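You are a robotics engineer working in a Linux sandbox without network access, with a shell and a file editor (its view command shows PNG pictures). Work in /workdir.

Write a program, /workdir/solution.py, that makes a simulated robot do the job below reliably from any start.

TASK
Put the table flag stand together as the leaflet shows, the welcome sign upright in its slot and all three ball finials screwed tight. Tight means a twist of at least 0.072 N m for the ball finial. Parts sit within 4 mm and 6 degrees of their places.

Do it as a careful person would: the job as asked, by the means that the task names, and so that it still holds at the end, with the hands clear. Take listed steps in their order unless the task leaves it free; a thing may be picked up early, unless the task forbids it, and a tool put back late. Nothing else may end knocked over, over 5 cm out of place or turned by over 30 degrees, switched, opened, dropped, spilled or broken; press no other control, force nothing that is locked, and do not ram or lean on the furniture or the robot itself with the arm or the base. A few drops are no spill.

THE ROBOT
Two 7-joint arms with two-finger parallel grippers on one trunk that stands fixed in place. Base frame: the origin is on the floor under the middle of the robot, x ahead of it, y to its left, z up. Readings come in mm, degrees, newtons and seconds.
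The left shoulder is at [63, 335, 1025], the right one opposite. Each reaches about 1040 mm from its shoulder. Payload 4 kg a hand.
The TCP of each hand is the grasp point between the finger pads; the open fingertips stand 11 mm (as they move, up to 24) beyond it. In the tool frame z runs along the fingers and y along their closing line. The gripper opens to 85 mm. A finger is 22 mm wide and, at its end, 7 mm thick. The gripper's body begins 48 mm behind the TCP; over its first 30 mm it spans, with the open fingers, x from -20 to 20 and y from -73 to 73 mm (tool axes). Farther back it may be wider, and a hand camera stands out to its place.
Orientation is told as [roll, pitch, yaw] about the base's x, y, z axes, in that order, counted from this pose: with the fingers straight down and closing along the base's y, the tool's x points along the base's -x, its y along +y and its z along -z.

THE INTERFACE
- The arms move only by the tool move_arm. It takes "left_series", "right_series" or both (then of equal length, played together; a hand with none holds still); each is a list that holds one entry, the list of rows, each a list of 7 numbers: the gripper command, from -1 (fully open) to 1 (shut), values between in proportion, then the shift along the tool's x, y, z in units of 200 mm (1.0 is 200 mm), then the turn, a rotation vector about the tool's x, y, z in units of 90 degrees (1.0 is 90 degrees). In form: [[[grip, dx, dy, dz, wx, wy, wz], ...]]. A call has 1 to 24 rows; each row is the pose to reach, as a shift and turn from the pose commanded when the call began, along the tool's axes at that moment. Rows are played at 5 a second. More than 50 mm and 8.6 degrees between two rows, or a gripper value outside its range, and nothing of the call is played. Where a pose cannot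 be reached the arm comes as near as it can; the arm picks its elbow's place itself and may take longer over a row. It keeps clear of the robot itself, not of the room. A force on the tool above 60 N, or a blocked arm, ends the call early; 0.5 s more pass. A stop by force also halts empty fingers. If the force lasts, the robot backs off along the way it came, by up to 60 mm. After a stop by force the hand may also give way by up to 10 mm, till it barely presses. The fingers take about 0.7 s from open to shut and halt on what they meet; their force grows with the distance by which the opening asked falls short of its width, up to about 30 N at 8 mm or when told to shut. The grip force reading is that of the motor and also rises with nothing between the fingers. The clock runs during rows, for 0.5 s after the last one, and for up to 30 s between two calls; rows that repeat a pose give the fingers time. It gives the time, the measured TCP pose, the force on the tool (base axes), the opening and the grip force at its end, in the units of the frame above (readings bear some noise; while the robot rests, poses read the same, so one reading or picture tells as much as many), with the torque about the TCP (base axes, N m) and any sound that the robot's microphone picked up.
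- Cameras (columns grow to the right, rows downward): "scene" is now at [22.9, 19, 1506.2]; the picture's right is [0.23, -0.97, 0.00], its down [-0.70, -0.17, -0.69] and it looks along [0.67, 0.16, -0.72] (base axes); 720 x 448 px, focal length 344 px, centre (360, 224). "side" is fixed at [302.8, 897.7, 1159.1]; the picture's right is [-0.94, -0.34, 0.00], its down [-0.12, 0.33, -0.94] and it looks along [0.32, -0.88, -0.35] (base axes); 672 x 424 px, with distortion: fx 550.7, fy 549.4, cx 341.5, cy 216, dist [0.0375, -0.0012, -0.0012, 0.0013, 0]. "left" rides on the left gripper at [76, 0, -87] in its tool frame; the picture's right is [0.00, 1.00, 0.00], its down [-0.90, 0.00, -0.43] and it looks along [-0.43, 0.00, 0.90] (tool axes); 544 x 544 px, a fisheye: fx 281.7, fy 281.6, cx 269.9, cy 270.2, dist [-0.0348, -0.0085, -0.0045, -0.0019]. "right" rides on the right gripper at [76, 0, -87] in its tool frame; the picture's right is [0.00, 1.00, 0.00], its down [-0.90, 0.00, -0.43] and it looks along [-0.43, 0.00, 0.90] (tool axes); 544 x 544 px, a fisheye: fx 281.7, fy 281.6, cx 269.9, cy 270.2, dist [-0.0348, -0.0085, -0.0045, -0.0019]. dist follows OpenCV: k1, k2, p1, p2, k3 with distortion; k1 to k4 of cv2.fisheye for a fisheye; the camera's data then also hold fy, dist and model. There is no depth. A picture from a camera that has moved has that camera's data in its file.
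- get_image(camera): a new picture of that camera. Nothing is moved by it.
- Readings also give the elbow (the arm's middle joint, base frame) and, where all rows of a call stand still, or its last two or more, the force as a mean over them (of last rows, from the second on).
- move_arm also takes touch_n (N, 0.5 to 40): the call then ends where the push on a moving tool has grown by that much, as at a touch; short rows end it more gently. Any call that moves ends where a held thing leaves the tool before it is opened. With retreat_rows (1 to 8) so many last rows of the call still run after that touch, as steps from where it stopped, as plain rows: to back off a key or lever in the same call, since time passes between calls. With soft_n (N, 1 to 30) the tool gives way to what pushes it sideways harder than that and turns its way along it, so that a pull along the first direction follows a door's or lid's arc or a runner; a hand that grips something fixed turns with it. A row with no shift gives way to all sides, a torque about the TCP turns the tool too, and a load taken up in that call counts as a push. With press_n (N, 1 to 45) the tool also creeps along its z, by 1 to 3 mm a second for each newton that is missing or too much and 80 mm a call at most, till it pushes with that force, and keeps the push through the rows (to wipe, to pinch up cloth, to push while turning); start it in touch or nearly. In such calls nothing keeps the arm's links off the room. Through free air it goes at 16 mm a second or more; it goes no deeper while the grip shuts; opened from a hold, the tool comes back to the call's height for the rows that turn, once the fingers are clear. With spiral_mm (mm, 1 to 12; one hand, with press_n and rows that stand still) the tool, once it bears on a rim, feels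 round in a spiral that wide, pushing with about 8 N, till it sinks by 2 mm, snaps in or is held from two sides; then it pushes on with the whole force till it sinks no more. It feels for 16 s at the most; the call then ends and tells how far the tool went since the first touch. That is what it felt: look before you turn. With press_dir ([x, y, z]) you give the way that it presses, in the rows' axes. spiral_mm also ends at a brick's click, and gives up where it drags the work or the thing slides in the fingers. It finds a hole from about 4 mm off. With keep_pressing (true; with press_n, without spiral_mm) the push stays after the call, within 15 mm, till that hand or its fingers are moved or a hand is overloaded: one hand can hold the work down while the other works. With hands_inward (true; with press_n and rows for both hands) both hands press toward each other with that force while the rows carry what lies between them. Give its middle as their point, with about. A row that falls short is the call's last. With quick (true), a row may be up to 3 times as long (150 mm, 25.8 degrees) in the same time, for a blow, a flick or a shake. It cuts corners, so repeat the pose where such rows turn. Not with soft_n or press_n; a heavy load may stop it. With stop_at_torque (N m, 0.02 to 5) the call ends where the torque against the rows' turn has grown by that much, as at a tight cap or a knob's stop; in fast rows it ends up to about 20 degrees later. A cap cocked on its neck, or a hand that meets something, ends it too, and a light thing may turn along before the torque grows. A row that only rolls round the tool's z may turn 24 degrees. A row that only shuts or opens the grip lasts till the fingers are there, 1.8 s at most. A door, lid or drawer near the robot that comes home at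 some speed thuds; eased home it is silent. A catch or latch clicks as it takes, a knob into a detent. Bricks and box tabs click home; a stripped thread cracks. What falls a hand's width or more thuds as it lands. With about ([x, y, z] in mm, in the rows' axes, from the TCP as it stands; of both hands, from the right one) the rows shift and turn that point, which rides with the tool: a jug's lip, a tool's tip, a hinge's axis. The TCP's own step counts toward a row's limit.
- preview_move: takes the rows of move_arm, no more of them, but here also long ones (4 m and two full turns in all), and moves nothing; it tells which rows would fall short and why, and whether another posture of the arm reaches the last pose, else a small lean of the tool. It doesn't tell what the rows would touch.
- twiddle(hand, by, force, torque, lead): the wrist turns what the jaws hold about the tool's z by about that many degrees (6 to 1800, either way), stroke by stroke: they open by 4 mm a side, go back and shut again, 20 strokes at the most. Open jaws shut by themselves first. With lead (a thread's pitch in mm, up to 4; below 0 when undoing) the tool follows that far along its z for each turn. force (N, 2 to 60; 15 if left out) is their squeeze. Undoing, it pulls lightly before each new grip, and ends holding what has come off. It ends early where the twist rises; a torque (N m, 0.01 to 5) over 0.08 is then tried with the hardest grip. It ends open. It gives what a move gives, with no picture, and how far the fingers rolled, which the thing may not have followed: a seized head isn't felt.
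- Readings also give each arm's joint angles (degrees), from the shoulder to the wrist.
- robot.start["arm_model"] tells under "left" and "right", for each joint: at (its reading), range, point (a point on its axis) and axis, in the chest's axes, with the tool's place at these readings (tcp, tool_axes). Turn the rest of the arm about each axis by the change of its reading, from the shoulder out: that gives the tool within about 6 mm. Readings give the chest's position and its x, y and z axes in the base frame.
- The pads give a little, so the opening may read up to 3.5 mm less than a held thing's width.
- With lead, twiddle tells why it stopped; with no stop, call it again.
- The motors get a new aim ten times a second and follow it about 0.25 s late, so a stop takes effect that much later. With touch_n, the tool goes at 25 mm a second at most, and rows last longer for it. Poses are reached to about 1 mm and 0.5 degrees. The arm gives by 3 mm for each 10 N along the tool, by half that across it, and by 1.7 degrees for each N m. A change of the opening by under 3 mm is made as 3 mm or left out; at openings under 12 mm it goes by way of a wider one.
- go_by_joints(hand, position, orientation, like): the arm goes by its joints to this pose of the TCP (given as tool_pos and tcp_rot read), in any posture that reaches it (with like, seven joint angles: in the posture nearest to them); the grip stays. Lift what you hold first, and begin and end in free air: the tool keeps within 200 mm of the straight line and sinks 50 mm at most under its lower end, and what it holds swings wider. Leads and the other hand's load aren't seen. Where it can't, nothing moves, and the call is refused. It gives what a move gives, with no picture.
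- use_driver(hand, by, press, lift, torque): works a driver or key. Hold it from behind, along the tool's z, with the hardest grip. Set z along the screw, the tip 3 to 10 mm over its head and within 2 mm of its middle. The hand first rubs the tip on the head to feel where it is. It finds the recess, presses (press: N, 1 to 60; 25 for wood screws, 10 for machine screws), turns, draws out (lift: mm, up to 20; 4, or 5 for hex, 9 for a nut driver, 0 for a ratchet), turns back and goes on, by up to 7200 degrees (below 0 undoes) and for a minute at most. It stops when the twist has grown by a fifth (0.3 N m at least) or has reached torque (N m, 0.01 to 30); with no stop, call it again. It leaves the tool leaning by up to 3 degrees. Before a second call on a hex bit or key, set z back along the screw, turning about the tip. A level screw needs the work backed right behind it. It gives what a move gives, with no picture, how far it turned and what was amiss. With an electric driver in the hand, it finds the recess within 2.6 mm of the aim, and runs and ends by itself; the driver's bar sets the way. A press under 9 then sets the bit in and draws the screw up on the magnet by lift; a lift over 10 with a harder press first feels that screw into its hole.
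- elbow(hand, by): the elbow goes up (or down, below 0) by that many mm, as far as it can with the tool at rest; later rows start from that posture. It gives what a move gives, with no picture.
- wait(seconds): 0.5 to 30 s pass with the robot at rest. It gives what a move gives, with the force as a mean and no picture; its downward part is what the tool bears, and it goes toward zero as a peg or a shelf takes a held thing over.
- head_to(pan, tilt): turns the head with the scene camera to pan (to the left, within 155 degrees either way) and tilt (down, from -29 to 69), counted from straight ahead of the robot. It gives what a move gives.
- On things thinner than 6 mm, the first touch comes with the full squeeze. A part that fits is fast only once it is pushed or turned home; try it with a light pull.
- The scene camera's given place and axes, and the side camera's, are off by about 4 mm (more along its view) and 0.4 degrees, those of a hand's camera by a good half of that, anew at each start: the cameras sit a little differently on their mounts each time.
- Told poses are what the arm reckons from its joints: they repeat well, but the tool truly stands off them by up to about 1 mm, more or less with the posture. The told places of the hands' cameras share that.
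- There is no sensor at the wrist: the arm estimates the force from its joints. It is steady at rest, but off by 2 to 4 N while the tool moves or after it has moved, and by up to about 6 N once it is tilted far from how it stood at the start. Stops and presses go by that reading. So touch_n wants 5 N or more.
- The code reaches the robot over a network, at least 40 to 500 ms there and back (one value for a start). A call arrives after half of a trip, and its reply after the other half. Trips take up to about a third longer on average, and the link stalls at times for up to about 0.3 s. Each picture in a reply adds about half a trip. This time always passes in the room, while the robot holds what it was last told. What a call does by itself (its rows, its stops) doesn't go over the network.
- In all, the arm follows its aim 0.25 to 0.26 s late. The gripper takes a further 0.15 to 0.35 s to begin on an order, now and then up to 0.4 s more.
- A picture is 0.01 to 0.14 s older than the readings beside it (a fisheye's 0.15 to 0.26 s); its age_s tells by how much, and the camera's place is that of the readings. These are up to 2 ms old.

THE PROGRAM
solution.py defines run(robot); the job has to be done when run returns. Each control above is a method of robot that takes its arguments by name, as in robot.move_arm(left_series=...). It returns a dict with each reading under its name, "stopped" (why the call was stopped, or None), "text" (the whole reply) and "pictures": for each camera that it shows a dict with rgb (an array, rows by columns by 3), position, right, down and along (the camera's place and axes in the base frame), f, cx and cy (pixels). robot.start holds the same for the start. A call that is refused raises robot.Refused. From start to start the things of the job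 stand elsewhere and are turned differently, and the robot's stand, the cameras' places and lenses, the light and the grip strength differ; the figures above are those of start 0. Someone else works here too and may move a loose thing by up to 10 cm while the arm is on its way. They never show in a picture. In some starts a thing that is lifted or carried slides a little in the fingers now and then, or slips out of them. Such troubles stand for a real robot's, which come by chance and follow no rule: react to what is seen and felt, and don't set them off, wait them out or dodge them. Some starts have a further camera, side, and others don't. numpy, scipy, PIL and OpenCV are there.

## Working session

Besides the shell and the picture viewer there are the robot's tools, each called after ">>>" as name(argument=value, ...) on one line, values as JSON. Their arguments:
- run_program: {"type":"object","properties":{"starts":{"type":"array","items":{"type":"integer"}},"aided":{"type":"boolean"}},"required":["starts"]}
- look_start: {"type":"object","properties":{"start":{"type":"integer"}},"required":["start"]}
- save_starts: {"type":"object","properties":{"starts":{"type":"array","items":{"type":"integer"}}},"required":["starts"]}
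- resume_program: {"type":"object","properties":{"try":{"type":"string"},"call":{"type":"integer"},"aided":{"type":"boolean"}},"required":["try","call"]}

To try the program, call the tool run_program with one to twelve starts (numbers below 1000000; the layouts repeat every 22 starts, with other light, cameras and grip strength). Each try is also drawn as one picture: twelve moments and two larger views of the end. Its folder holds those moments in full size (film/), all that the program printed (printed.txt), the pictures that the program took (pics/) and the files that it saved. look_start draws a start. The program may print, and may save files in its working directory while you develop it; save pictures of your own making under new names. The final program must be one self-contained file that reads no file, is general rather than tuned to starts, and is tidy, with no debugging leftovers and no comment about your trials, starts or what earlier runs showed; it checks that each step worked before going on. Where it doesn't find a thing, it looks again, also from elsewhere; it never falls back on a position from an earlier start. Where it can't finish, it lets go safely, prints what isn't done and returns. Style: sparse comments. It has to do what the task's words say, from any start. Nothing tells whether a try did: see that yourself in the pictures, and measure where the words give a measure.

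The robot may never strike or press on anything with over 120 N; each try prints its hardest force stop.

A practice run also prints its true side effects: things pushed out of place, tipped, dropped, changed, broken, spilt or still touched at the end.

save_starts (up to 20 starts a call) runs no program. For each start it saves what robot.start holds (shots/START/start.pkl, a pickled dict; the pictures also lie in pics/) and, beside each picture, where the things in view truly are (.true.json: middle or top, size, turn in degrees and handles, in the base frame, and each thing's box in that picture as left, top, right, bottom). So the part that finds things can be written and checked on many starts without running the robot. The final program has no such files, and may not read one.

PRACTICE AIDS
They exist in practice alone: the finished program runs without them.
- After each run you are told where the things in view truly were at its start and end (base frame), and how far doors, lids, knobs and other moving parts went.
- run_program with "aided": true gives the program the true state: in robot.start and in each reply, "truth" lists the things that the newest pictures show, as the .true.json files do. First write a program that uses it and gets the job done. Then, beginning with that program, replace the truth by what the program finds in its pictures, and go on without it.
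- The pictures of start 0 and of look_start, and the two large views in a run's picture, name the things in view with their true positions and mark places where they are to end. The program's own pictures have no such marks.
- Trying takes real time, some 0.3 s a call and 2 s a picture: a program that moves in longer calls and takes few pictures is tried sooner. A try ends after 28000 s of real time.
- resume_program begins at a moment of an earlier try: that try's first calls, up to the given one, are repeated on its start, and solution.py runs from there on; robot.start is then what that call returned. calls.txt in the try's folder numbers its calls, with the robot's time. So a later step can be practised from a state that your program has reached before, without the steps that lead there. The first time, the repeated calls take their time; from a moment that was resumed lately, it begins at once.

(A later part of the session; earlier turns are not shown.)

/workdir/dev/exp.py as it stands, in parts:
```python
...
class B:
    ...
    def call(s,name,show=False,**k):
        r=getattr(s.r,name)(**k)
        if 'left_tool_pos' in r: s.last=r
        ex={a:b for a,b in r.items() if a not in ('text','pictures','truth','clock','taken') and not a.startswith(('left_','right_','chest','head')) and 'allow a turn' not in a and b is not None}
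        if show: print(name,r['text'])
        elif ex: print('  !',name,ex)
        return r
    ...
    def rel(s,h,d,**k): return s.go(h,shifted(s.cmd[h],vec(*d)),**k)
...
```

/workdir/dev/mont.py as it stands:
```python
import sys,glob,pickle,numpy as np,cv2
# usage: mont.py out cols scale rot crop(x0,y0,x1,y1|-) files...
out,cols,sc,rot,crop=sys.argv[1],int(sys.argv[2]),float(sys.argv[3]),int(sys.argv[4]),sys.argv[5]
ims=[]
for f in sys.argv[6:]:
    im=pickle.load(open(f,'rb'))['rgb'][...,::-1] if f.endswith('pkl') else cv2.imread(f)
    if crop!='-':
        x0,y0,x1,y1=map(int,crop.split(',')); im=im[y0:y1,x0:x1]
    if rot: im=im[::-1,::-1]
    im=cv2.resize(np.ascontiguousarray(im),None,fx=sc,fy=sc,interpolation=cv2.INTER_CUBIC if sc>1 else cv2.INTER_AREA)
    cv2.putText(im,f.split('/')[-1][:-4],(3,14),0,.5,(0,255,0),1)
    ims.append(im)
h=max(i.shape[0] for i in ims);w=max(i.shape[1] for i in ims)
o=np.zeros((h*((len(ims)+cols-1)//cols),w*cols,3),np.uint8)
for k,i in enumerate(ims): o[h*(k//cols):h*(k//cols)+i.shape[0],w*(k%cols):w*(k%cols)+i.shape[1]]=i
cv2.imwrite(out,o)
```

```bash
cd /workdir; R=$(ls -d runs/* | tail -1); echo $R; tail -12 $R/calls.txt; grep -v -e 411.0 -e 312.0 -e 170.0 $R/printed.txt | cut -c1-300 | head -40; python3 dev/mont.py /tmp/a.png 3 1 0 - $R/snap*
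```

```text
runs/011_start7
88 164.3 s twiddle
89 164.4 s get_image
90 195.5 s twiddle
91 195.7 s get_image
92 227.1 s twiddle
93 227.2 s get_image
94 258.6 s twiddle
95 258.8 s get_image
96 290.3 s twiddle
97 290.4 s get_image
98 321.9 s twiddle
99 322.1 s get_image
  ! move_arm {'right hand out of reach, approached as far as the arm can': 'row 11 (row 11: joint 6, 7 at its end (1 is at the shoulder); short by 4.0 mm and 4.0 degrees)'}
  ! move_arm {'right hand out of reach, approached as far as the arm can': 'row 1 (row 1: joint 6, 7 at its end (1 is at the shoulder); short by 1.0 mm and 8.0 degrees)'}
  ! move_arm {'right hand out of reach, approached as far as the arm can': 'row 1 (row 1: joint 6, 7 at its end (1 is at the shoulder); short by 15.0 mm and 7.0 degrees)'}
[ -14.    64.3 -117.8   85.1   64.5  117.2  175.2]
  ! move_arm {'right hand out of reach, approached as far as the arm can': 'row 1 (row 1: joint 6, 7 at its end (1 is at the shoulder); short by 26.0 mm and 6.0 degrees)'}
 right 138.1 p [453.2, -156.1, 1048.3] [-1.4, 0.3, 79.8] F [-1.7, -0.8, 0.5] T [0.02, -0.52, 0.07] open 34.4 0.0
[ -13.3   64.3 -117.2   85.3   65.2  117.   175.8]
  ! move_arm {'right hand out of reach, approached as far as the arm can': 'row 1 (row 1: joint 6, 7 at its end (1 is at the shoulder); short by 30.0 mm and 7.0 degrees)'}
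 right 138.9 p [453.4, -152.7, 1045.2] [-2.1, 0.7, 80.3] F [-2.4, 0.1, 1.8] T [-0.17, -0.75, 0.11] open 34.4 0.1
 right 140.5 p [453.6, -152.8, 1045.3] [-2.1, 0.6, 80.3] F [-2.2, 0.1, 1.8] T [-0.17, -0.73, 0.12] open 0.0 28.3
   truth flag stand base [709.0, 165.0, 755.0] -95.0 0 [740.0, 770.0]
   truth short mast [732.0, 253.0, 818.0] 1.0 0 [749.0, 886.0]
   truth white flag [729.0, 217.0, 851.0] -95.0 2 [822.0, 879.0]
   truth ball finial [732.0, 253.0, 899.0] 171.0 0 [884.0, 914.0]
  ! twiddle {'fingers rolled': 360.0, 'strokes': 3}
 left 164.3 p [731.5, 252.6, 915.5] [0.1, -0.4, 59.7] F [1.5, 1.3, 0.0] T [-0.23, 0.29, 0.17] open 26.0 0.1
 right 164.3 p [453.6, -152.8, 1045.3] [-2.1, 0.6, 80.3] F [-1.5, 0.7, 0.7] T [-0.18, -0.64, 0.12] open 0.0 27.8
   truth short mast [732.0, 253.0, 818.0] 52.0 0 [749.0, 886.0]
   truth white flag [757.0, 228.0, 851.0] -44.0 2 [822.0, 879.0]
   truth ball finial [732.0, 253.0, 899.0] 171.0 0 [884.0, 914.0]
  ! twiddle {'fingers rolled': 360.0, 'strokes': 3}
 left 195.5 p [732.2, 252.2, 915.4] [-0.5, -0.8, 59.8] F [0.1, 0.8, 0.3] T [-0.13, -0.03, 0.02] open 26.0 0.1
 right 195.5 p [453.6, -152.8, 1045.3] [-2.1, 0.6, 80.3] F [-1.9, -1.9, 0.6] T [0.21, -0.63, 0.12] open 0.0 27.4
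   truth short mast [733.0, 253.0, 818.0] 107.0 0 [749.0, 886.0]
   truth white flag [767.0, 260.0, 851.0] 11.0 2 [822.0, 879.0]
   truth ball finial [733.0, 253.0, 898.0] 171.0 0 [884.0, 913.0]
  ! twiddle {'fingers rolled': 360.0, 'strokes': 3}
 left 227.1 p [729.8, 253.8, 915.7] [-1.2, -0.8, 59.6] F [0.6, -0.2, -0.8] T [-0.18, -0.07, -0.01] open 26.0 0.1
 right 227.1 p [453.6, -152.8, 1045.3] [-2.1, 0.6, 80.3] F [-1.8, -0.2, 1.1] T [-0.1, -0.66, 0.07] open 0.0 28.1
   truth short mast [732.0, 253.0, 818.0] 147.0 0 [749.0, 886.0]
   truth white flag [754.0, 281.0, 851.0] 52.0 2 [822.0, 879.0]
   truth ball finial [732.0, 253.0, 898.0] 172.0 0 [883.0, 913.0]
  ! twiddle {'fingers rolled': 360.0, 'strokes': 3}
 left 258.6 p [729.3, 254.2, 915.7] [-1.8, -1.3, 59.8] F [0.9, 0.7, -1.7] T [-0.16, 0.02, 0.08] open 26.0 0.1
 right 258.6 p [453.6, -152.8, 1045.3] [-2.1, 0.6, 80.3] F [-0.9, -0.7, 0.4] T [-0.06, -0.54, 0.09] open 0.0 28.4
   truth white flag [740.0, 287.0, 851.0] 77.0 1 [822.0, 879.0]
   truth ball finial [732.0, 253.0, 898.0] 171.0 0 [883.0, 913.0]
  ! twiddle {'fingers rolled': 360.0, 'strokes': 3}
 left 290.3 p [727.8, 254.5, 915.5] [-2.1, -1.6, 59.6] F [-0.5, 0.3, -0.4] T [-0.19, -0.07, -0.02] open 26.0 0.1
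 right 290.3 p [453.6, -152.8, 1045.3] [-2.1, 0.6, 80.3] F [0.3, 0.2, 1.0] T [-0.18, -0.34, 0.14] open 0.0 28.3
```

View /tmp/a.png

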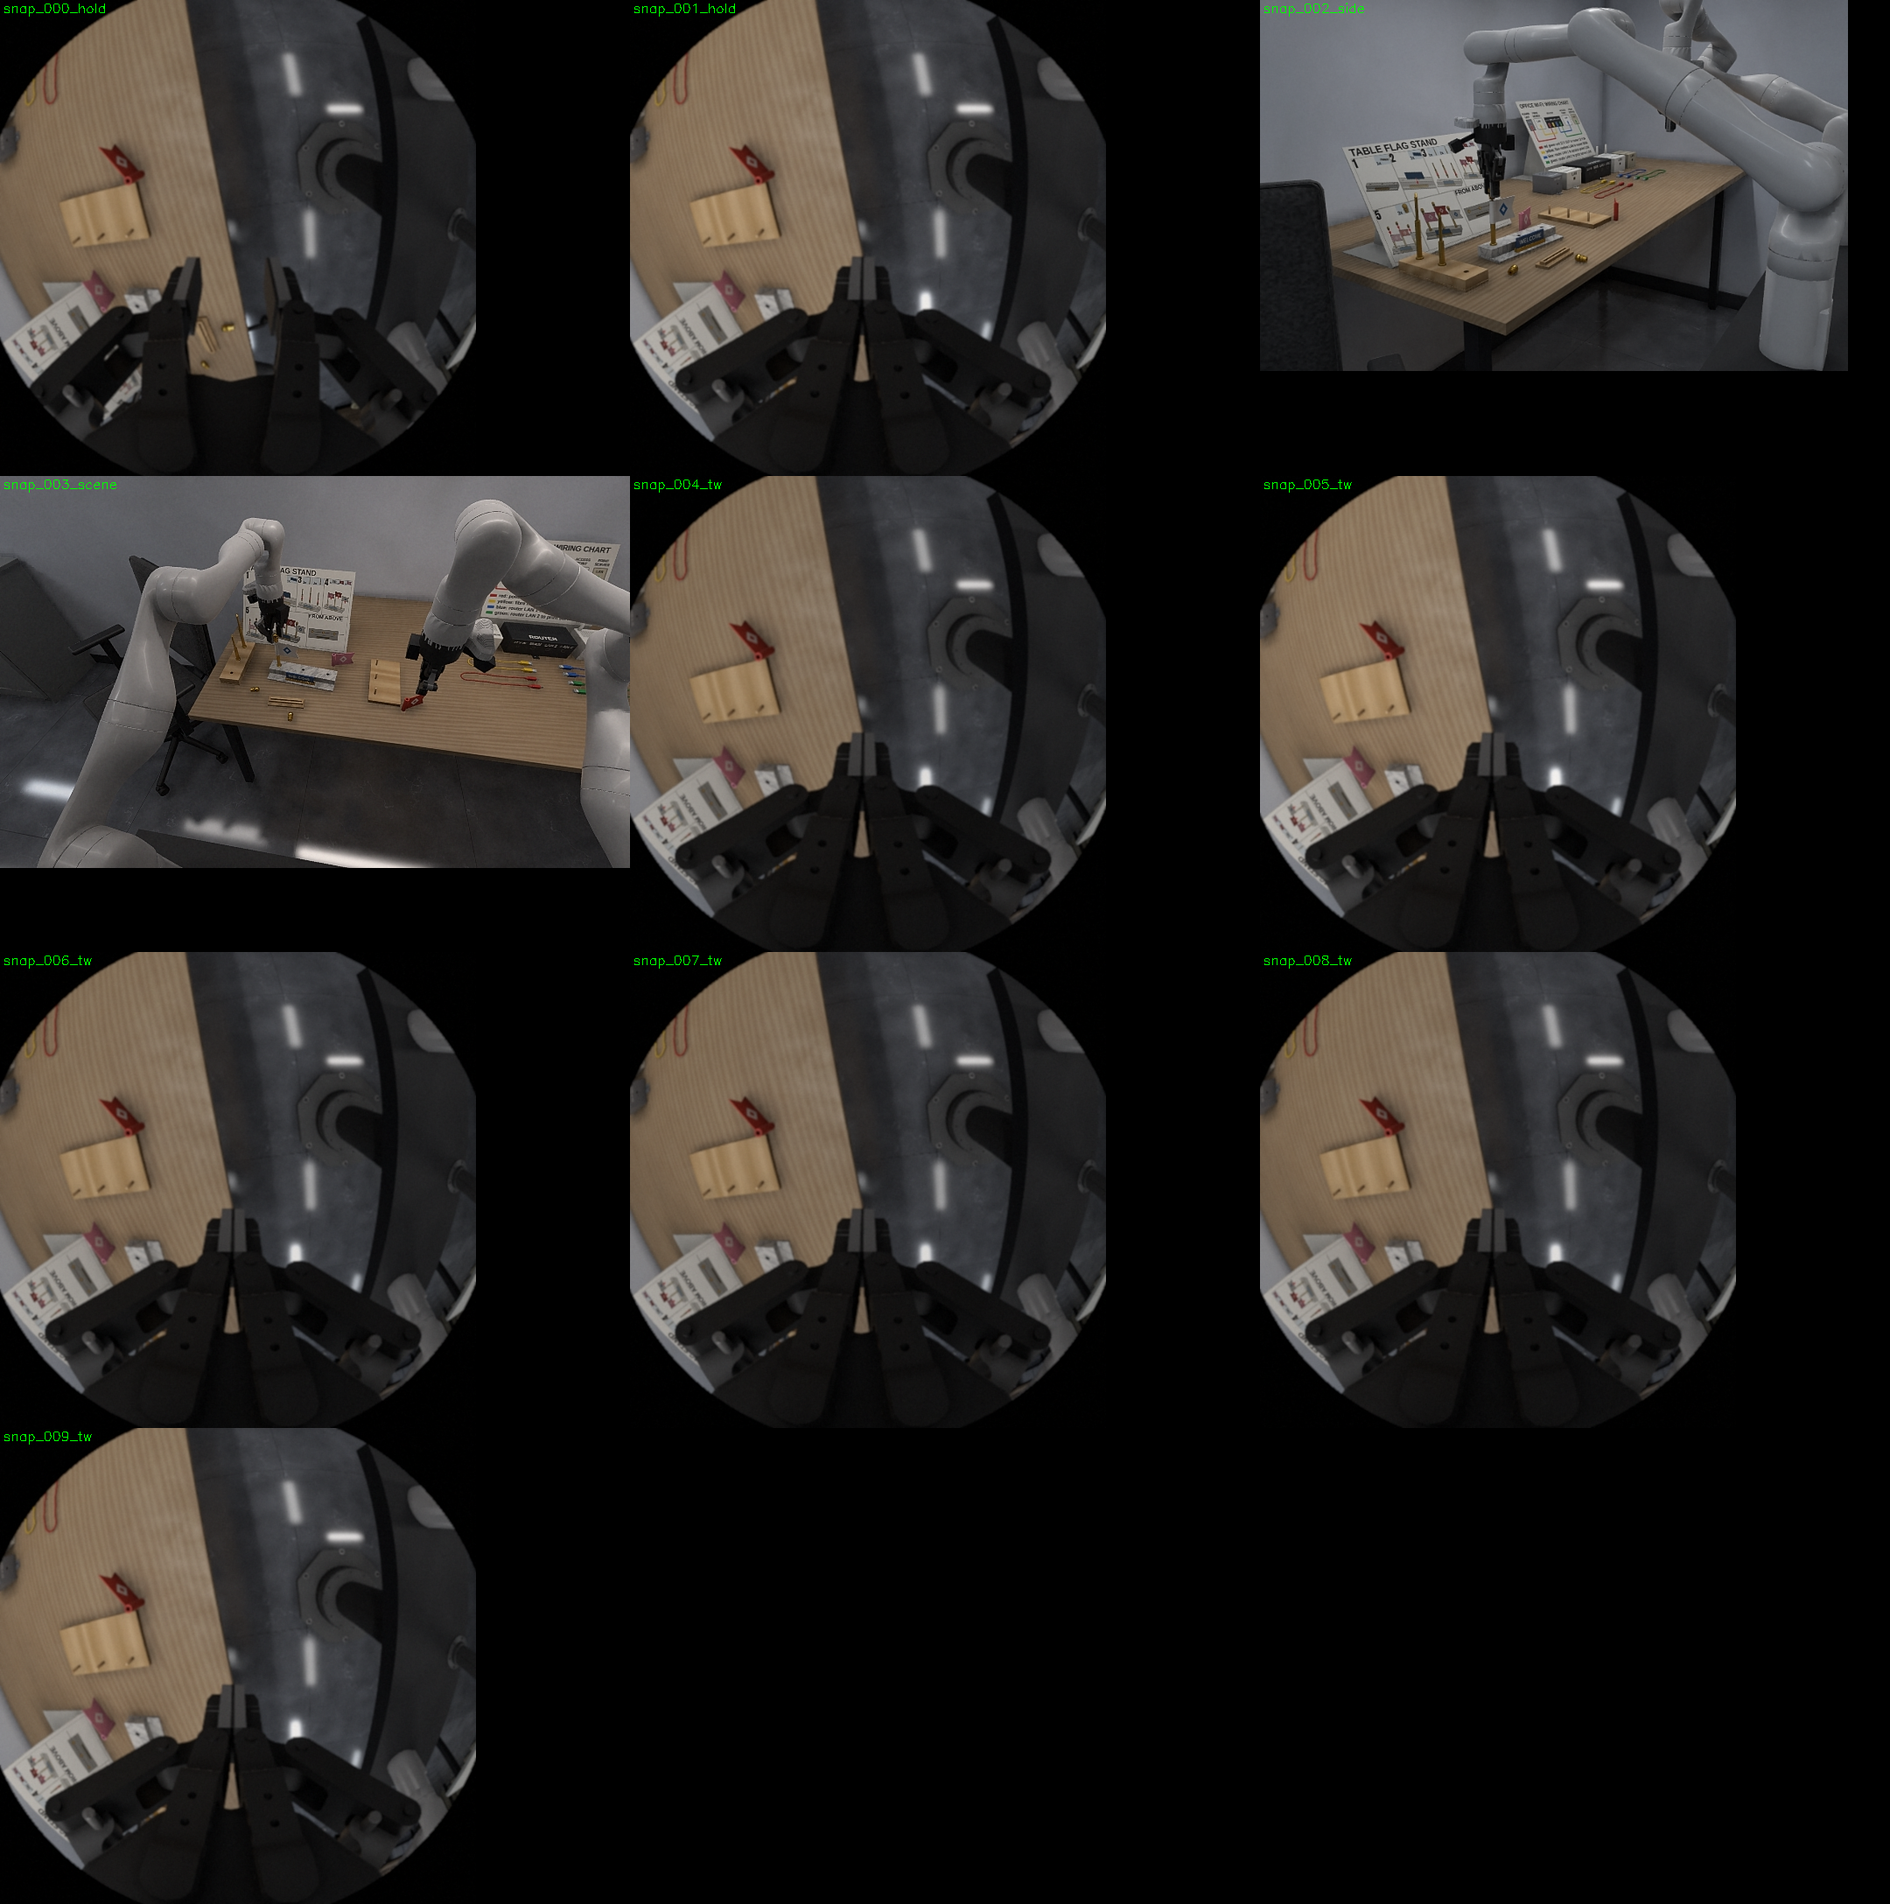

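```bash
cd /workdir; cat dev/core.py dev/exp.py > solution.py; cat >> solution.py <<'E'
import time,os
def run(robot):
    b=B(robot); L,R='left','right'
    t0=time.time(); out=[]
    def lap(n):
        nonlocal t0
        out.append(f"{n} {time.time()-t0:.1f}s/clk{b.last['clock']}"); t0=time.time()
    s=time.strftime('%H:%M:%S')
    for i in range(4): b.rel(L,(0,0,20*(-1)**i),hold=23)
    lap('long')
    for i in range(10): b.rel(L,(0,0,20*(-1)**i))
    lap('short')
    for i in range(3): robot.get_image(camera='left')
    lap('3hand')
    for i in range(2): robot.get_image(camera='scene')
    lap('2scene')
    b.call('wait',seconds=20)
    lap('wait')
    for i in range(5): robot.preview_move(left_series=[[[-1,.1,0,0,0,0,0]]])
    lap('prev')
    a=np.random.rand(1000,1000)
    for i in range(20): ndimage.gaussian_filter(a,3)
    lap('cpu')
    print(s,time.strftime('%H:%M:%S'),os.cpu_count(),out)
E
python3 -c "
import time,numpy as np
from scipy import ndimage
a=np.random.rand(1000,1000);t=time.time()
for i in range(20): ndimage.gaussian_filter(a,3)
print(time.time()-t)"
```

```text
0.35869598388671875
```

>>> run_program(starts=[1,2,3,4,5,6])

```text
start 1: the program ran to its end; ended at 57 s after 25 calls; force stops 0; side effects: none; picture: runs/012_start1/film.png
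truly, at the start (base frame, mm): flag stand base middle [738.0, 81.0, 755.0], turned -94.0 degrees; short mast middle [641.0, 335.0, 816.0], turned -23.0 degrees; pink flag middle [713.0, -205.0, 781.0], turned 168.0 degrees; tall mast middle [770.0, 281.0, 833.0], turned -23.0 degrees; red flag middle [635.0, -247.0, 767.0], turned -160.0 degrees; short mast middle [705.0, 308.0, 816.0], turned -23.0 degrees; white flag middle [584.0, -15.0, 767.0], turned 155.0 degrees; welcome sign middle [630.0, 100.0, 766.0], turned -90.0 degrees; ball finial middle [576.0, 132.0, 749.0], turned -37.0 degrees; ball finial middle [654.0, -40.0, 749.0], turned 133.0 degrees; ball finial middle [641.0, 203.0, 749.0], turned 46.0 degrees; flag holder middle [754.0, -187.0, 761.0], turned -99.0 degrees; sign holder middle [630.0, 100.0, 748.0], turned -90.0 degrees
truly, at the end (base frame, mm): flag stand base middle [738.0, 81.0, 755.0], turned -94.0 degrees; short mast middle [641.0, 335.0, 816.0], turned -23.0 degrees; pink flag middle [713.0, -205.0, 781.0], turned 168.0 degrees; tall mast middle [770.0, 281.0, 833.0], turned -23.0 degrees; red flag middle [635.0, -247.0, 767.0], turned -160.0 degrees; short mast middle [705.0, 308.0, 816.0], turned -23.0 degrees; white flag middle [584.0, -15.0, 767.0], turned 155.0 degrees; welcome sign middle [630.0, 100.0, 766.0], turned -90.0 degrees; ball finial middle [576.0, 132.0, 749.0], turned -37.0 degrees; ball finial middle [654.0, -40.0, 749.0], turned 133.0 degrees; ball finial middle [641.0, 203.0, 749.0], turned 46.0 degrees; flag holder middle [754.0, -187.0, 761.0], turned -99.0 degrees; sign holder middle [630.0, 100.0, 748.0], turned -90.0 degrees
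21:46:14 21:46:40 2 ['long 8.1s/clk22.2', 'short 4.7s/clk32.2', '3hand 3.3s/clk32.2', '2scene 1.3s/clk32.2', 'wait 7.0s/clk55.0', 'prev 1.0s/clk55.0', 'cpu 0.4s/clk55.0']

start 2: the program ran to its end; ended at 53 s after 25 calls; force stops 0; side effects: none; picture: runs/012_start2/film.png
truly, at the start (base frame, mm): flag stand base middle [742.0, 93.0, 755.0], turned -82.0 degrees; short mast middle [551.0, 339.0, 816.0], turned 0.0 degrees; pink flag middle [734.0, -124.0, 781.0], turned -19.0 degrees; tall mast middle [691.0, 338.0, 833.0], turned 0.0 degrees; red flag middle [659.0, 25.0, 767.0], turned 94.0 degrees; short mast middle [621.0, 339.0, 816.0], turned 0.0 degrees; white flag middle [606.0, -198.0, 767.0], turned 4.0 degrees; welcome sign middle [617.0, 114.0, 766.0], turned -83.0 degrees; ball finial middle [533.0, 108.0, 749.0], turned 148.0 degrees; ball finial middle [810.0, -78.0, 749.0], turned 57.0 degrees; ball finial middle [674.0, 249.0, 749.0], turned 93.0 degrees; flag holder middle [655.0, -113.0, 761.0], turned -90.0 degrees; sign holder middle [617.0, 114.0, 748.0], turned -83.0 degrees; mast holder middle [621.0, 339.0, 754.0], turned -90.0 degrees
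truly, at the end (base frame, mm): flag stand base middle [742.0, 93.0, 755.0], turned -82.0 degrees; short mast middle [551.0, 339.0, 816.0], turned 0.0 degrees; pink flag middle [734.0, -124.0, 781.0], turned -19.0 degrees; tall mast middle [691.0, 338.0, 833.0], turned 0.0 degrees; red flag middle [659.0, 25.0, 767.0], turned 94.0 degrees; short mast middle [621.0, 339.0, 816.0], turned 0.0 degrees; white flag middle [606.0, -198.0, 767.0], turned 4.0 degrees; welcome sign middle [617.0, 114.0, 766.0], turned -83.0 degrees; ball finial middle [533.0, 108.0, 749.0], turned 148.0 degrees; ball finial middle [810.0, -78.0, 749.0], turned 57.0 degrees; ball finial middle [674.0, 249.0, 749.0], turned 93.0 degrees; flag holder middle [655.0, -113.0, 761.0], turned -90.0 degrees; sign holder middle [617.0, 114.0, 748.0], turned -83.0 degrees; mast holder middle [621.0, 339.0, 754.0], turned -90.0 degrees
21:46:13 21:46:37 2 ['long 7.9s/clk21.9', 'short 4.1s/clk30.5', '3hand 2.9s/clk30.5', '2scene 1.1s/clk30.5', 'wait 7.1s/clk52.2', 'prev 0.7s/clk52.2', 'cpu 0.4s/clk52.2']

start 3: the program ran to its end; ended at 56 s after 25 calls; force stops 0; side effects: none; picture: runs/012_start3/film.png
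truly, at the start (base frame, mm): flag stand base middle [737.0, 83.0, 755.0], turned -96.0 degrees; short mast middle [620.0, 363.0, 816.0], turned -10.0 degrees; pink flag middle [530.0, 190.0, 767.0], turned 142.0 degrees; tall mast middle [758.0, 338.0, 833.0], turned -10.0 degrees; red flag middle [638.0, -129.0, 781.0], turned -95.0 degrees; short mast middle [689.0, 350.0, 816.0], turned -10.0 degrees; white flag middle [595.0, -35.0, 767.0], turned -20.0 degrees; welcome sign middle [612.0, 131.0, 766.0], turned -98.0 degrees; ball finial middle [627.0, 251.0, 749.0], turned 50.0 degrees; ball finial middle [723.0, 241.0, 749.0], turned -98.0 degrees; ball finial middle [553.0, 47.0, 749.0], turned -53.0 degrees; flag holder middle [641.0, -127.0, 761.0], turned -90.0 degrees; sign holder middle [612.0, 131.0, 748.0], turned -98.0 degrees
truly, at the end (base frame, mm): flag stand base middle [737.0, 83.0, 755.0], turned -96.0 degrees; short mast middle [620.0, 363.0, 816.0], turned -10.0 degrees; pink flag middle [530.0, 190.0, 767.0], turned 142.0 degrees; tall mast middle [758.0, 338.0, 833.0], turned -10.0 degrees; red flag middle [638.0, -129.0, 781.0], turned -95.0 degrees; short mast middle [689.0, 350.0, 816.0], turned -10.0 degrees; white flag middle [595.0, -35.0, 767.0], turned -20.0 degrees; welcome sign middle [612.0, 131.0, 766.0], turned -98.0 degrees; ball finial middle [627.0, 251.0, 749.0], turned 50.0 degrees; ball finial middle [723.0, 241.0, 749.0], turned -98.0 degrees; ball finial middle [553.0, 47.0, 749.0], turned -53.0 degrees; flag holder middle [641.0, -127.0, 761.0], turned -90.0 degrees; sign holder middle [612.0, 131.0, 748.0], turned -98.0 degrees
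21:46:32 21:46:57 2 ['long 8.4s/clk22.2', 'short 4.6s/clk31.8', '3hand 3.0s/clk31.8', '2scene 1.3s/clk31.8', 'wait 6.6s/clk54.5', 'prev 0.9s/clk54.5', 'cpu 0.4s/clk54.5']

start 4: the program ran to its end; ended at 56 s after 25 calls; force stops 0; side effects: none; picture: runs/012_start4/film.png
truly, at the start (base frame, mm): flag stand base middle [739.0, 78.0, 755.0], turned -94.0 degrees; short mast middle [576.0, 373.0, 816.0], turned -15.0 degrees; pink flag middle [544.0, -4.0, 767.0], turned -7.0 degrees; tall mast middle [711.0, 337.0, 833.0], turned -15.0 degrees; red flag middle [537.0, 179.0, 767.0], turned 11.0 degrees; short mast middle [644.0, 355.0, 816.0], turned -15.0 degrees; white flag middle [779.0, -168.0, 744.0], turned -77.0 degrees; welcome sign middle [652.0, 144.0, 766.0], turned -94.0 degrees; ball finial middle [630.0, -6.0, 749.0], turned -6.0 degrees; ball finial middle [739.0, 262.0, 749.0], turned -140.0 degrees; ball finial middle [541.0, 248.0, 749.0], turned -159.0 degrees; mast holder middle [644.0, 355.0, 754.0], turned -105.0 degrees; sign holder middle [652.0, 144.0, 748.0], turned -94.0 degrees; flag holder middle [639.0, -138.0, 761.0], turned -83.0 degrees
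truly, at the end (base frame, mm): flag stand base middle [739.0, 78.0, 755.0], turned -94.0 degrees; short mast middle [576.0, 373.0, 816.0], turned -15.0 degrees; pink flag middle [544.0, -4.0, 767.0], turned -7.0 degrees; tall mast middle [711.0, 337.0, 833.0], turned -15.0 degrees; red flag middle [537.0, 179.0, 767.0], turned 11.0 degrees; short mast middle [644.0, 355.0, 816.0], turned -15.0 degrees; white flag middle [779.0, -168.0, 744.0], turned -77.0 degrees; welcome sign middle [652.0, 144.0, 766.0], turned -94.0 degrees; ball finial middle [630.0, -6.0, 749.0], turned -6.0 degrees; ball finial middle [739.0, 262.0, 749.0], turned -140.0 degrees; ball finial middle [541.0, 248.0, 749.0], turned -159.0 degrees; mast holder middle [644.0, 355.0, 754.0], turned -105.0 degrees; sign holder middle [652.0, 144.0, 748.0], turned -94.0 degrees; flag holder middle [639.0, -138.0, 761.0], turned -83.0 degrees
21:46:28 21:46:54 2 ['long 8.9s/clk22.1', 'short 4.9s/clk31.7', '3hand 2.8s/clk31.7', '2scene 1.2s/clk31.7', 'wait 6.7s/clk54.3', 'prev 0.9s/clk54.3', 'cpu 0.3s/clk54.3']

start 5: the program ran to its end; ended at 51 s after 25 calls; force stops 0; side effects: none; picture: runs/012_start5/film.png
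truly, at the start (base frame, mm): flag stand base middle [714.0, 102.0, 755.0], turned -89.0 degrees; short mast middle [558.0, 332.0, 816.0], turned -3.0 degrees; pink flag middle [661.0, -138.0, 781.0], turned -96.0 degrees; tall mast middle [698.0, 325.0, 833.0], turned -3.0 degrees; red flag middle [788.0, 88.0, 767.0], turned 92.0 degrees; short mast middle [628.0, 328.0, 816.0], turned -3.0 degrees; white flag middle [602.0, 133.0, 767.0], turned -71.0 degrees; welcome sign middle [635.0, 118.0, 766.0], turned -88.0 degrees; ball finial middle [562.0, 0.0, 749.0], turned -95.0 degrees; ball finial middle [590.0, 214.0, 749.0], turned -85.0 degrees; ball finial middle [531.0, 102.0, 749.0], turned -94.0 degrees; mast holder middle [628.0, 328.0, 754.0], turned -93.0 degrees; flag holder middle [668.0, -104.0, 761.0], turned -96.0 degrees; sign holder middle [635.0, 118.0, 748.0], turned -88.0 degrees
truly, at the end (base frame, mm): flag stand base middle [714.0, 102.0, 755.0], turned -89.0 degrees; short mast middle [558.0, 332.0, 816.0], turned -3.0 degrees; pink flag middle [661.0, -138.0, 781.0], turned -96.0 degrees; tall mast middle [698.0, 325.0, 833.0], turned -3.0 degrees; red flag middle [788.0, 88.0, 767.0], turned 92.0 degrees; short mast middle [628.0, 328.0, 816.0], turned -3.0 degrees; white flag middle [602.0, 133.0, 767.0], turned -71.0 degrees; welcome sign middle [635.0, 118.0, 766.0], turned -88.0 degrees; ball finial middle [562.0, 0.0, 749.0], turned -95.0 degrees; ball finial middle [590.0, 214.0, 749.0], turned -85.0 degrees; ball finial middle [531.0, 102.0, 749.0], turned -94.0 degrees; mast holder middle [628.0, 328.0, 754.0], turned -93.0 degrees; flag holder middle [668.0, -104.0, 761.0], turned -96.0 degrees; sign holder middle [635.0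, 118.0, 748.0], turned -88.0 degrees
21:46:10 21:46:34 2 ['long 8.1s/clk21.6', 'short 4.1s/clk29.5', '3hand 3.2s/clk29.5', '2scene 1.1s/clk29.5', 'wait 6.8s/clk50.8', 'prev 0.7s/clk50.8', 'cpu 0.4s/clk50.8']

start 6: the program ran to its end; ended at 51 s after 25 calls; force stops 0; side effects: none; picture: runs/012_start6/film.png
truly, at the start (base frame, mm): flag stand base middle [718.0, 127.0, 755.0], turned -90.0 degrees; short mast middle [550.0, 327.0, 816.0], turned -4.0 degrees; pink flag middle [600.0, -134.0, 744.0], turned -105.0 degrees; tall mast middle [690.0, 318.0, 833.0], turned -4.0 degrees; red flag middle [697.0, -47.0, 767.0], turned 178.0 degrees; short mast middle [620.0, 323.0, 816.0], turned -4.0 degrees; white flag middle [756.0, -152.0, 781.0], turned 9.0 degrees; welcome sign middle [639.0, 94.0, 766.0], turned -90.0 degrees; ball finial middle [792.0, 240.0, 749.0], turned 56.0 degrees; ball finial middle [534.0, -92.0, 749.0], turned -56.0 degrees; ball finial middle [562.0, 190.0, 749.0], turned 4.0 degrees; mast holder middle [620.0, 323.0, 754.0], turned -94.0 degrees; sign holder middle [639.0, 94.0, 748.0], turned -90.0 degrees; flag holder middle [732.0, -169.0, 761.0], turned -102.0 degrees
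truly, at the end (base frame, mm): flag stand base middle [718.0, 127.0, 755.0], turned -90.0 degrees; short mast middle [550.0, 327.0, 816.0], turned -4.0 degrees; pink flag middle [600.0, -134.0, 744.0], turned -105.0 degrees; tall mast middle [690.0, 318.0, 833.0], turned -4.0 degrees; red flag middle [697.0, -47.0, 767.0], turned 178.0 degrees; short mast middle [620.0, 323.0, 816.0], turned -4.0 degrees; white flag middle [756.0, -152.0, 781.0], turned 9.0 degrees; welcome sign middle [639.0, 94.0, 766.0], turned -90.0 degrees; ball finial middle [792.0, 240.0, 749.0], turned 56.0 degrees; ball finial middle [534.0, -92.0, 749.0], turned -56.0 degrees; ball finial middle [562.0, 190.0, 749.0], turned 4.0 degrees; mast holder middle [620.0, 323.0, 754.0], turned -94.0 degrees; sign holder middle [639.0, 94.0, 748.0], turned -90.0 degrees; flag holder middle [732.0, -169.0, 761.0], turned -102.0 degrees
21:46:13 21:46:38 2 ['long 8.1s/clk21.6', 'short 4.2s/clk29.7', '3hand 3.4s/clk29.7', '2scene 1.1s/clk29.7', 'wait 6.9s/clk50.9', 'prev 0.7s/clk50.9', 'cpu 0.3s/clk50.9']
```

```bash
cd /workdir && ls && ls dev runs && cat dev/core.py
```

```text
dev
pics
runs
shots
solution.py
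start0
summ.py
dev:
base0.py
core.py
exp.py
mont.py
util.py

runs:
003_start0
004_start0
005_start7
006_start7
007_start7
008_start7
009_start7
010_start7
011_start7
012_start1
012_start2
012_start3
012_start4
012_start5
012_start6
import numpy as np
import cv2
from scipy import ndimage
from scipy.optimize import least_squares
from scipy.spatial.transform import Rotation

HANDS = ("left", "right")
X, Y, Z = np.eye(3)
DOWN = np.diag([-1.0, 1.0, -1.0])


# ---------------------------------------------------------------- geometry

def vec(*v):
    return np.array(v, float)


def norm(v):
    return float(np.linalg.norm(v))


def unit(v):
    v = np.asarray(v, float)
    return v / (np.linalg.norm(v, axis=-1, keepdims=True) + 1e-12)


def rot(axis, degrees):
    return Rotation.from_rotvec(unit(axis) * np.radians(degrees)).as_matrix()


def rotvec(R):
    return Rotation.from_matrix(R).as_rotvec(degrees=True)


def from_rotvec(w):
    return Rotation.from_rotvec(np.array(w, float), degrees=True).as_matrix()


def angle(a, b):
    return float(np.degrees(np.arccos(np.clip(unit(a) @ unit(b), -1, 1))))


def heading(v):
    return float(np.degrees(np.arctan2(v[1], v[0])))


def level(degrees):
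    return vec(np.cos(np.radians(degrees)), np.sin(np.radians(degrees)), 0)


def wrap(degrees):
    return (degrees + 180) % 360 - 180


def frame(z, x):
    z = unit(z)
    x = unit(x - (x @ z) * z)
    return np.column_stack([x, np.cross(z, x), z])


def pose(p=(0, 0, 0), R=np.eye(3)):
    T = np.eye(4)
    T[:3, :3], T[:3, 3] = R, p
    return T


def inv(T):
    return pose(-T[:3, :3].T @ T[:3, 3], T[:3, :3].T)


def apply(T, points):
    return np.asarray(points, float) @ T[:3, :3].T + T[:3, 3]


def shifted(T, d):
    return pose(T[:3, 3] + d, T[:3, :3])


def turned(T, R, about):
    return pose(about + R @ (T[:3, 3] - about), R @ T[:3, :3])


def blend(A, B, t):
    w = rotvec(A[:3, :3].T @ B[:3, :3])
    return pose(A[:3, 3] + t * (B[:3, 3] - A[:3, 3]), A[:3, :3] @ from_rotvec(t * w))


def gap(A, B):
    return norm(A[:3, 3] - B[:3, 3]), norm(rotvec(A[:3, :3].T @ B[:3, :3]))


def tool_down(camera_heading, lean=0.0, lean_heading=None):
    """Tool axes with the fingers down; a lean swings them toward lean_heading."""
    R = frame(-Z, level(camera_heading))
    way = level(camera_heading if lean_heading is None else lean_heading)
    return rot(np.cross(way, Z), lean) @ R


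# -------------------------------------------------------------- kinematics

def spin(axis, q):
    K = np.cross(np.eye(3), axis)
    q = np.radians(q)[:, None, None]
    return np.eye(3) + np.sin(q) * K + (1 - np.cos(q)) * (K @ K)


class Chain:
    def __init__(self, model, chest):
        P, A = np.array(model["point"], float), unit(model["axis"])
        tcp, axes = np.array(model["tcp"], float), np.array(model["tool_axes"], float)
        for i, q in enumerate(model["at"]):
            R = rot(A[i], -q)
            P[i + 1:] = (P[i + 1:] - P[i]) @ R.T + P[i]
            A[i + 1:] = A[i + 1:] @ R.T
            tcp, axes = R @ (tcp - P[i]) + P[i], axes @ R.T
        self.points, self.axes = P + chest, np.round(A)
        self.tcp, self.tool = tcp + chest, np.round(axes.T)
        self.low, self.high = np.array(model["range"], float).T
        self.sign = self.axes.sum(1)
        self.shoulder = vec(*self.points[0, :2], self.points[1, 2])
        self.upper, self.fore, self.hand = np.diff([*self.points[1::2, 2], self.tcp[2]])

    def forward(self, q):
        n = len(q)
        R, p = np.tile(np.eye(3), (n, 1, 1)), np.tile(self.points[0], (n, 1))
        joints, axes = np.empty((n, 7, 3)), np.empty((n, 7, 3))
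        for i, link in enumerate(np.diff([*self.points, self.tcp], axis=0)):
            joints[:, i], axes[:, i] = p, R @ self.axes[i]
            R = R @ spin(self.axes[i], q[:, i])
            p = p + R @ link
        return p, R @ self.tool, joints, axes

    def refine(self, q, T, rounds=6):
        for i in range(rounds + 1):
            p, R, joints, axes = self.forward(q)
            turn = 0.5 * np.cross(R, T[..., :3, :3], axis=-2).sum(-1)
            err = np.concatenate([T[..., :3, 3] - p, 300 * turn], 1)
            if i < rounds:
                J = np.concatenate([np.cross(axes, p[:, None] - joints), 300 * axes], 2)
                step = J @ np.linalg.solve(J.transpose(0, 2, 1) @ J + 30 * np.eye(6), err[..., None])
                q = np.clip(q + np.clip(np.degrees(step[..., 0]), -15, 15), self.low, self.high)
        return q, np.linalg.norm(err, axis=1)

    def margin(self, q):
        return np.minimum(q - self.low, self.high - q).min(-1)

    def postures(self, T):
        """Joint angles that reach T, over the elbow's swing and both wrist branches."""
        reach = T[:3, 3] - self.hand * T[:3, 2] - self.shoulder
        d = norm(reach)
        if not 330 < d < self.upper + self.fore - 4:
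            return np.empty((0, 7))
        F = frame(reach, Z)
        along = (d * d + self.upper ** 2 - self.fore ** 2) / (2 * d)
        swing = np.radians(np.arange(-100, 101, 10.0))[:, None]
        elbow = along * F[:, 2] + np.sqrt(self.upper ** 2 - along ** 2) * (
            np.cos(swing) * F[:, 0] + np.sin(swing) * F[:, 1])
        q, R = [], np.eye(3)
        for link in (elbow, reach - elbow, np.tile(T[:3, 2], (len(elbow), 1))):
            v = unit((link[:, None] @ R)[:, 0])
            q += [np.degrees(np.arctan2(v[:, 1], v[:, 0])), np.degrees(np.arccos(v[:, 2]))]
            R = R @ spin(Z, q[-2]) @ spin(Y, q[-1])
        x = (T[:3, :3] @ self.tool.T)[:, 0] @ R
        q = np.column_stack(q + [np.degrees(np.arctan2(x[:, 1], x[:, 0]))])
        q = wrap(np.vstack([q, q * [1, 1, 1, 1, 1, -1, 1] + [0, 0, 0, 0, 180, 0, 180]]) * self.sign)
        q = q[self.margin(q) > 0]
        if len(q):
            q, err = self.refine(q, T, 4)
            q = q[(err < 1) & (self.margin(q) > 3)]
        return q
```

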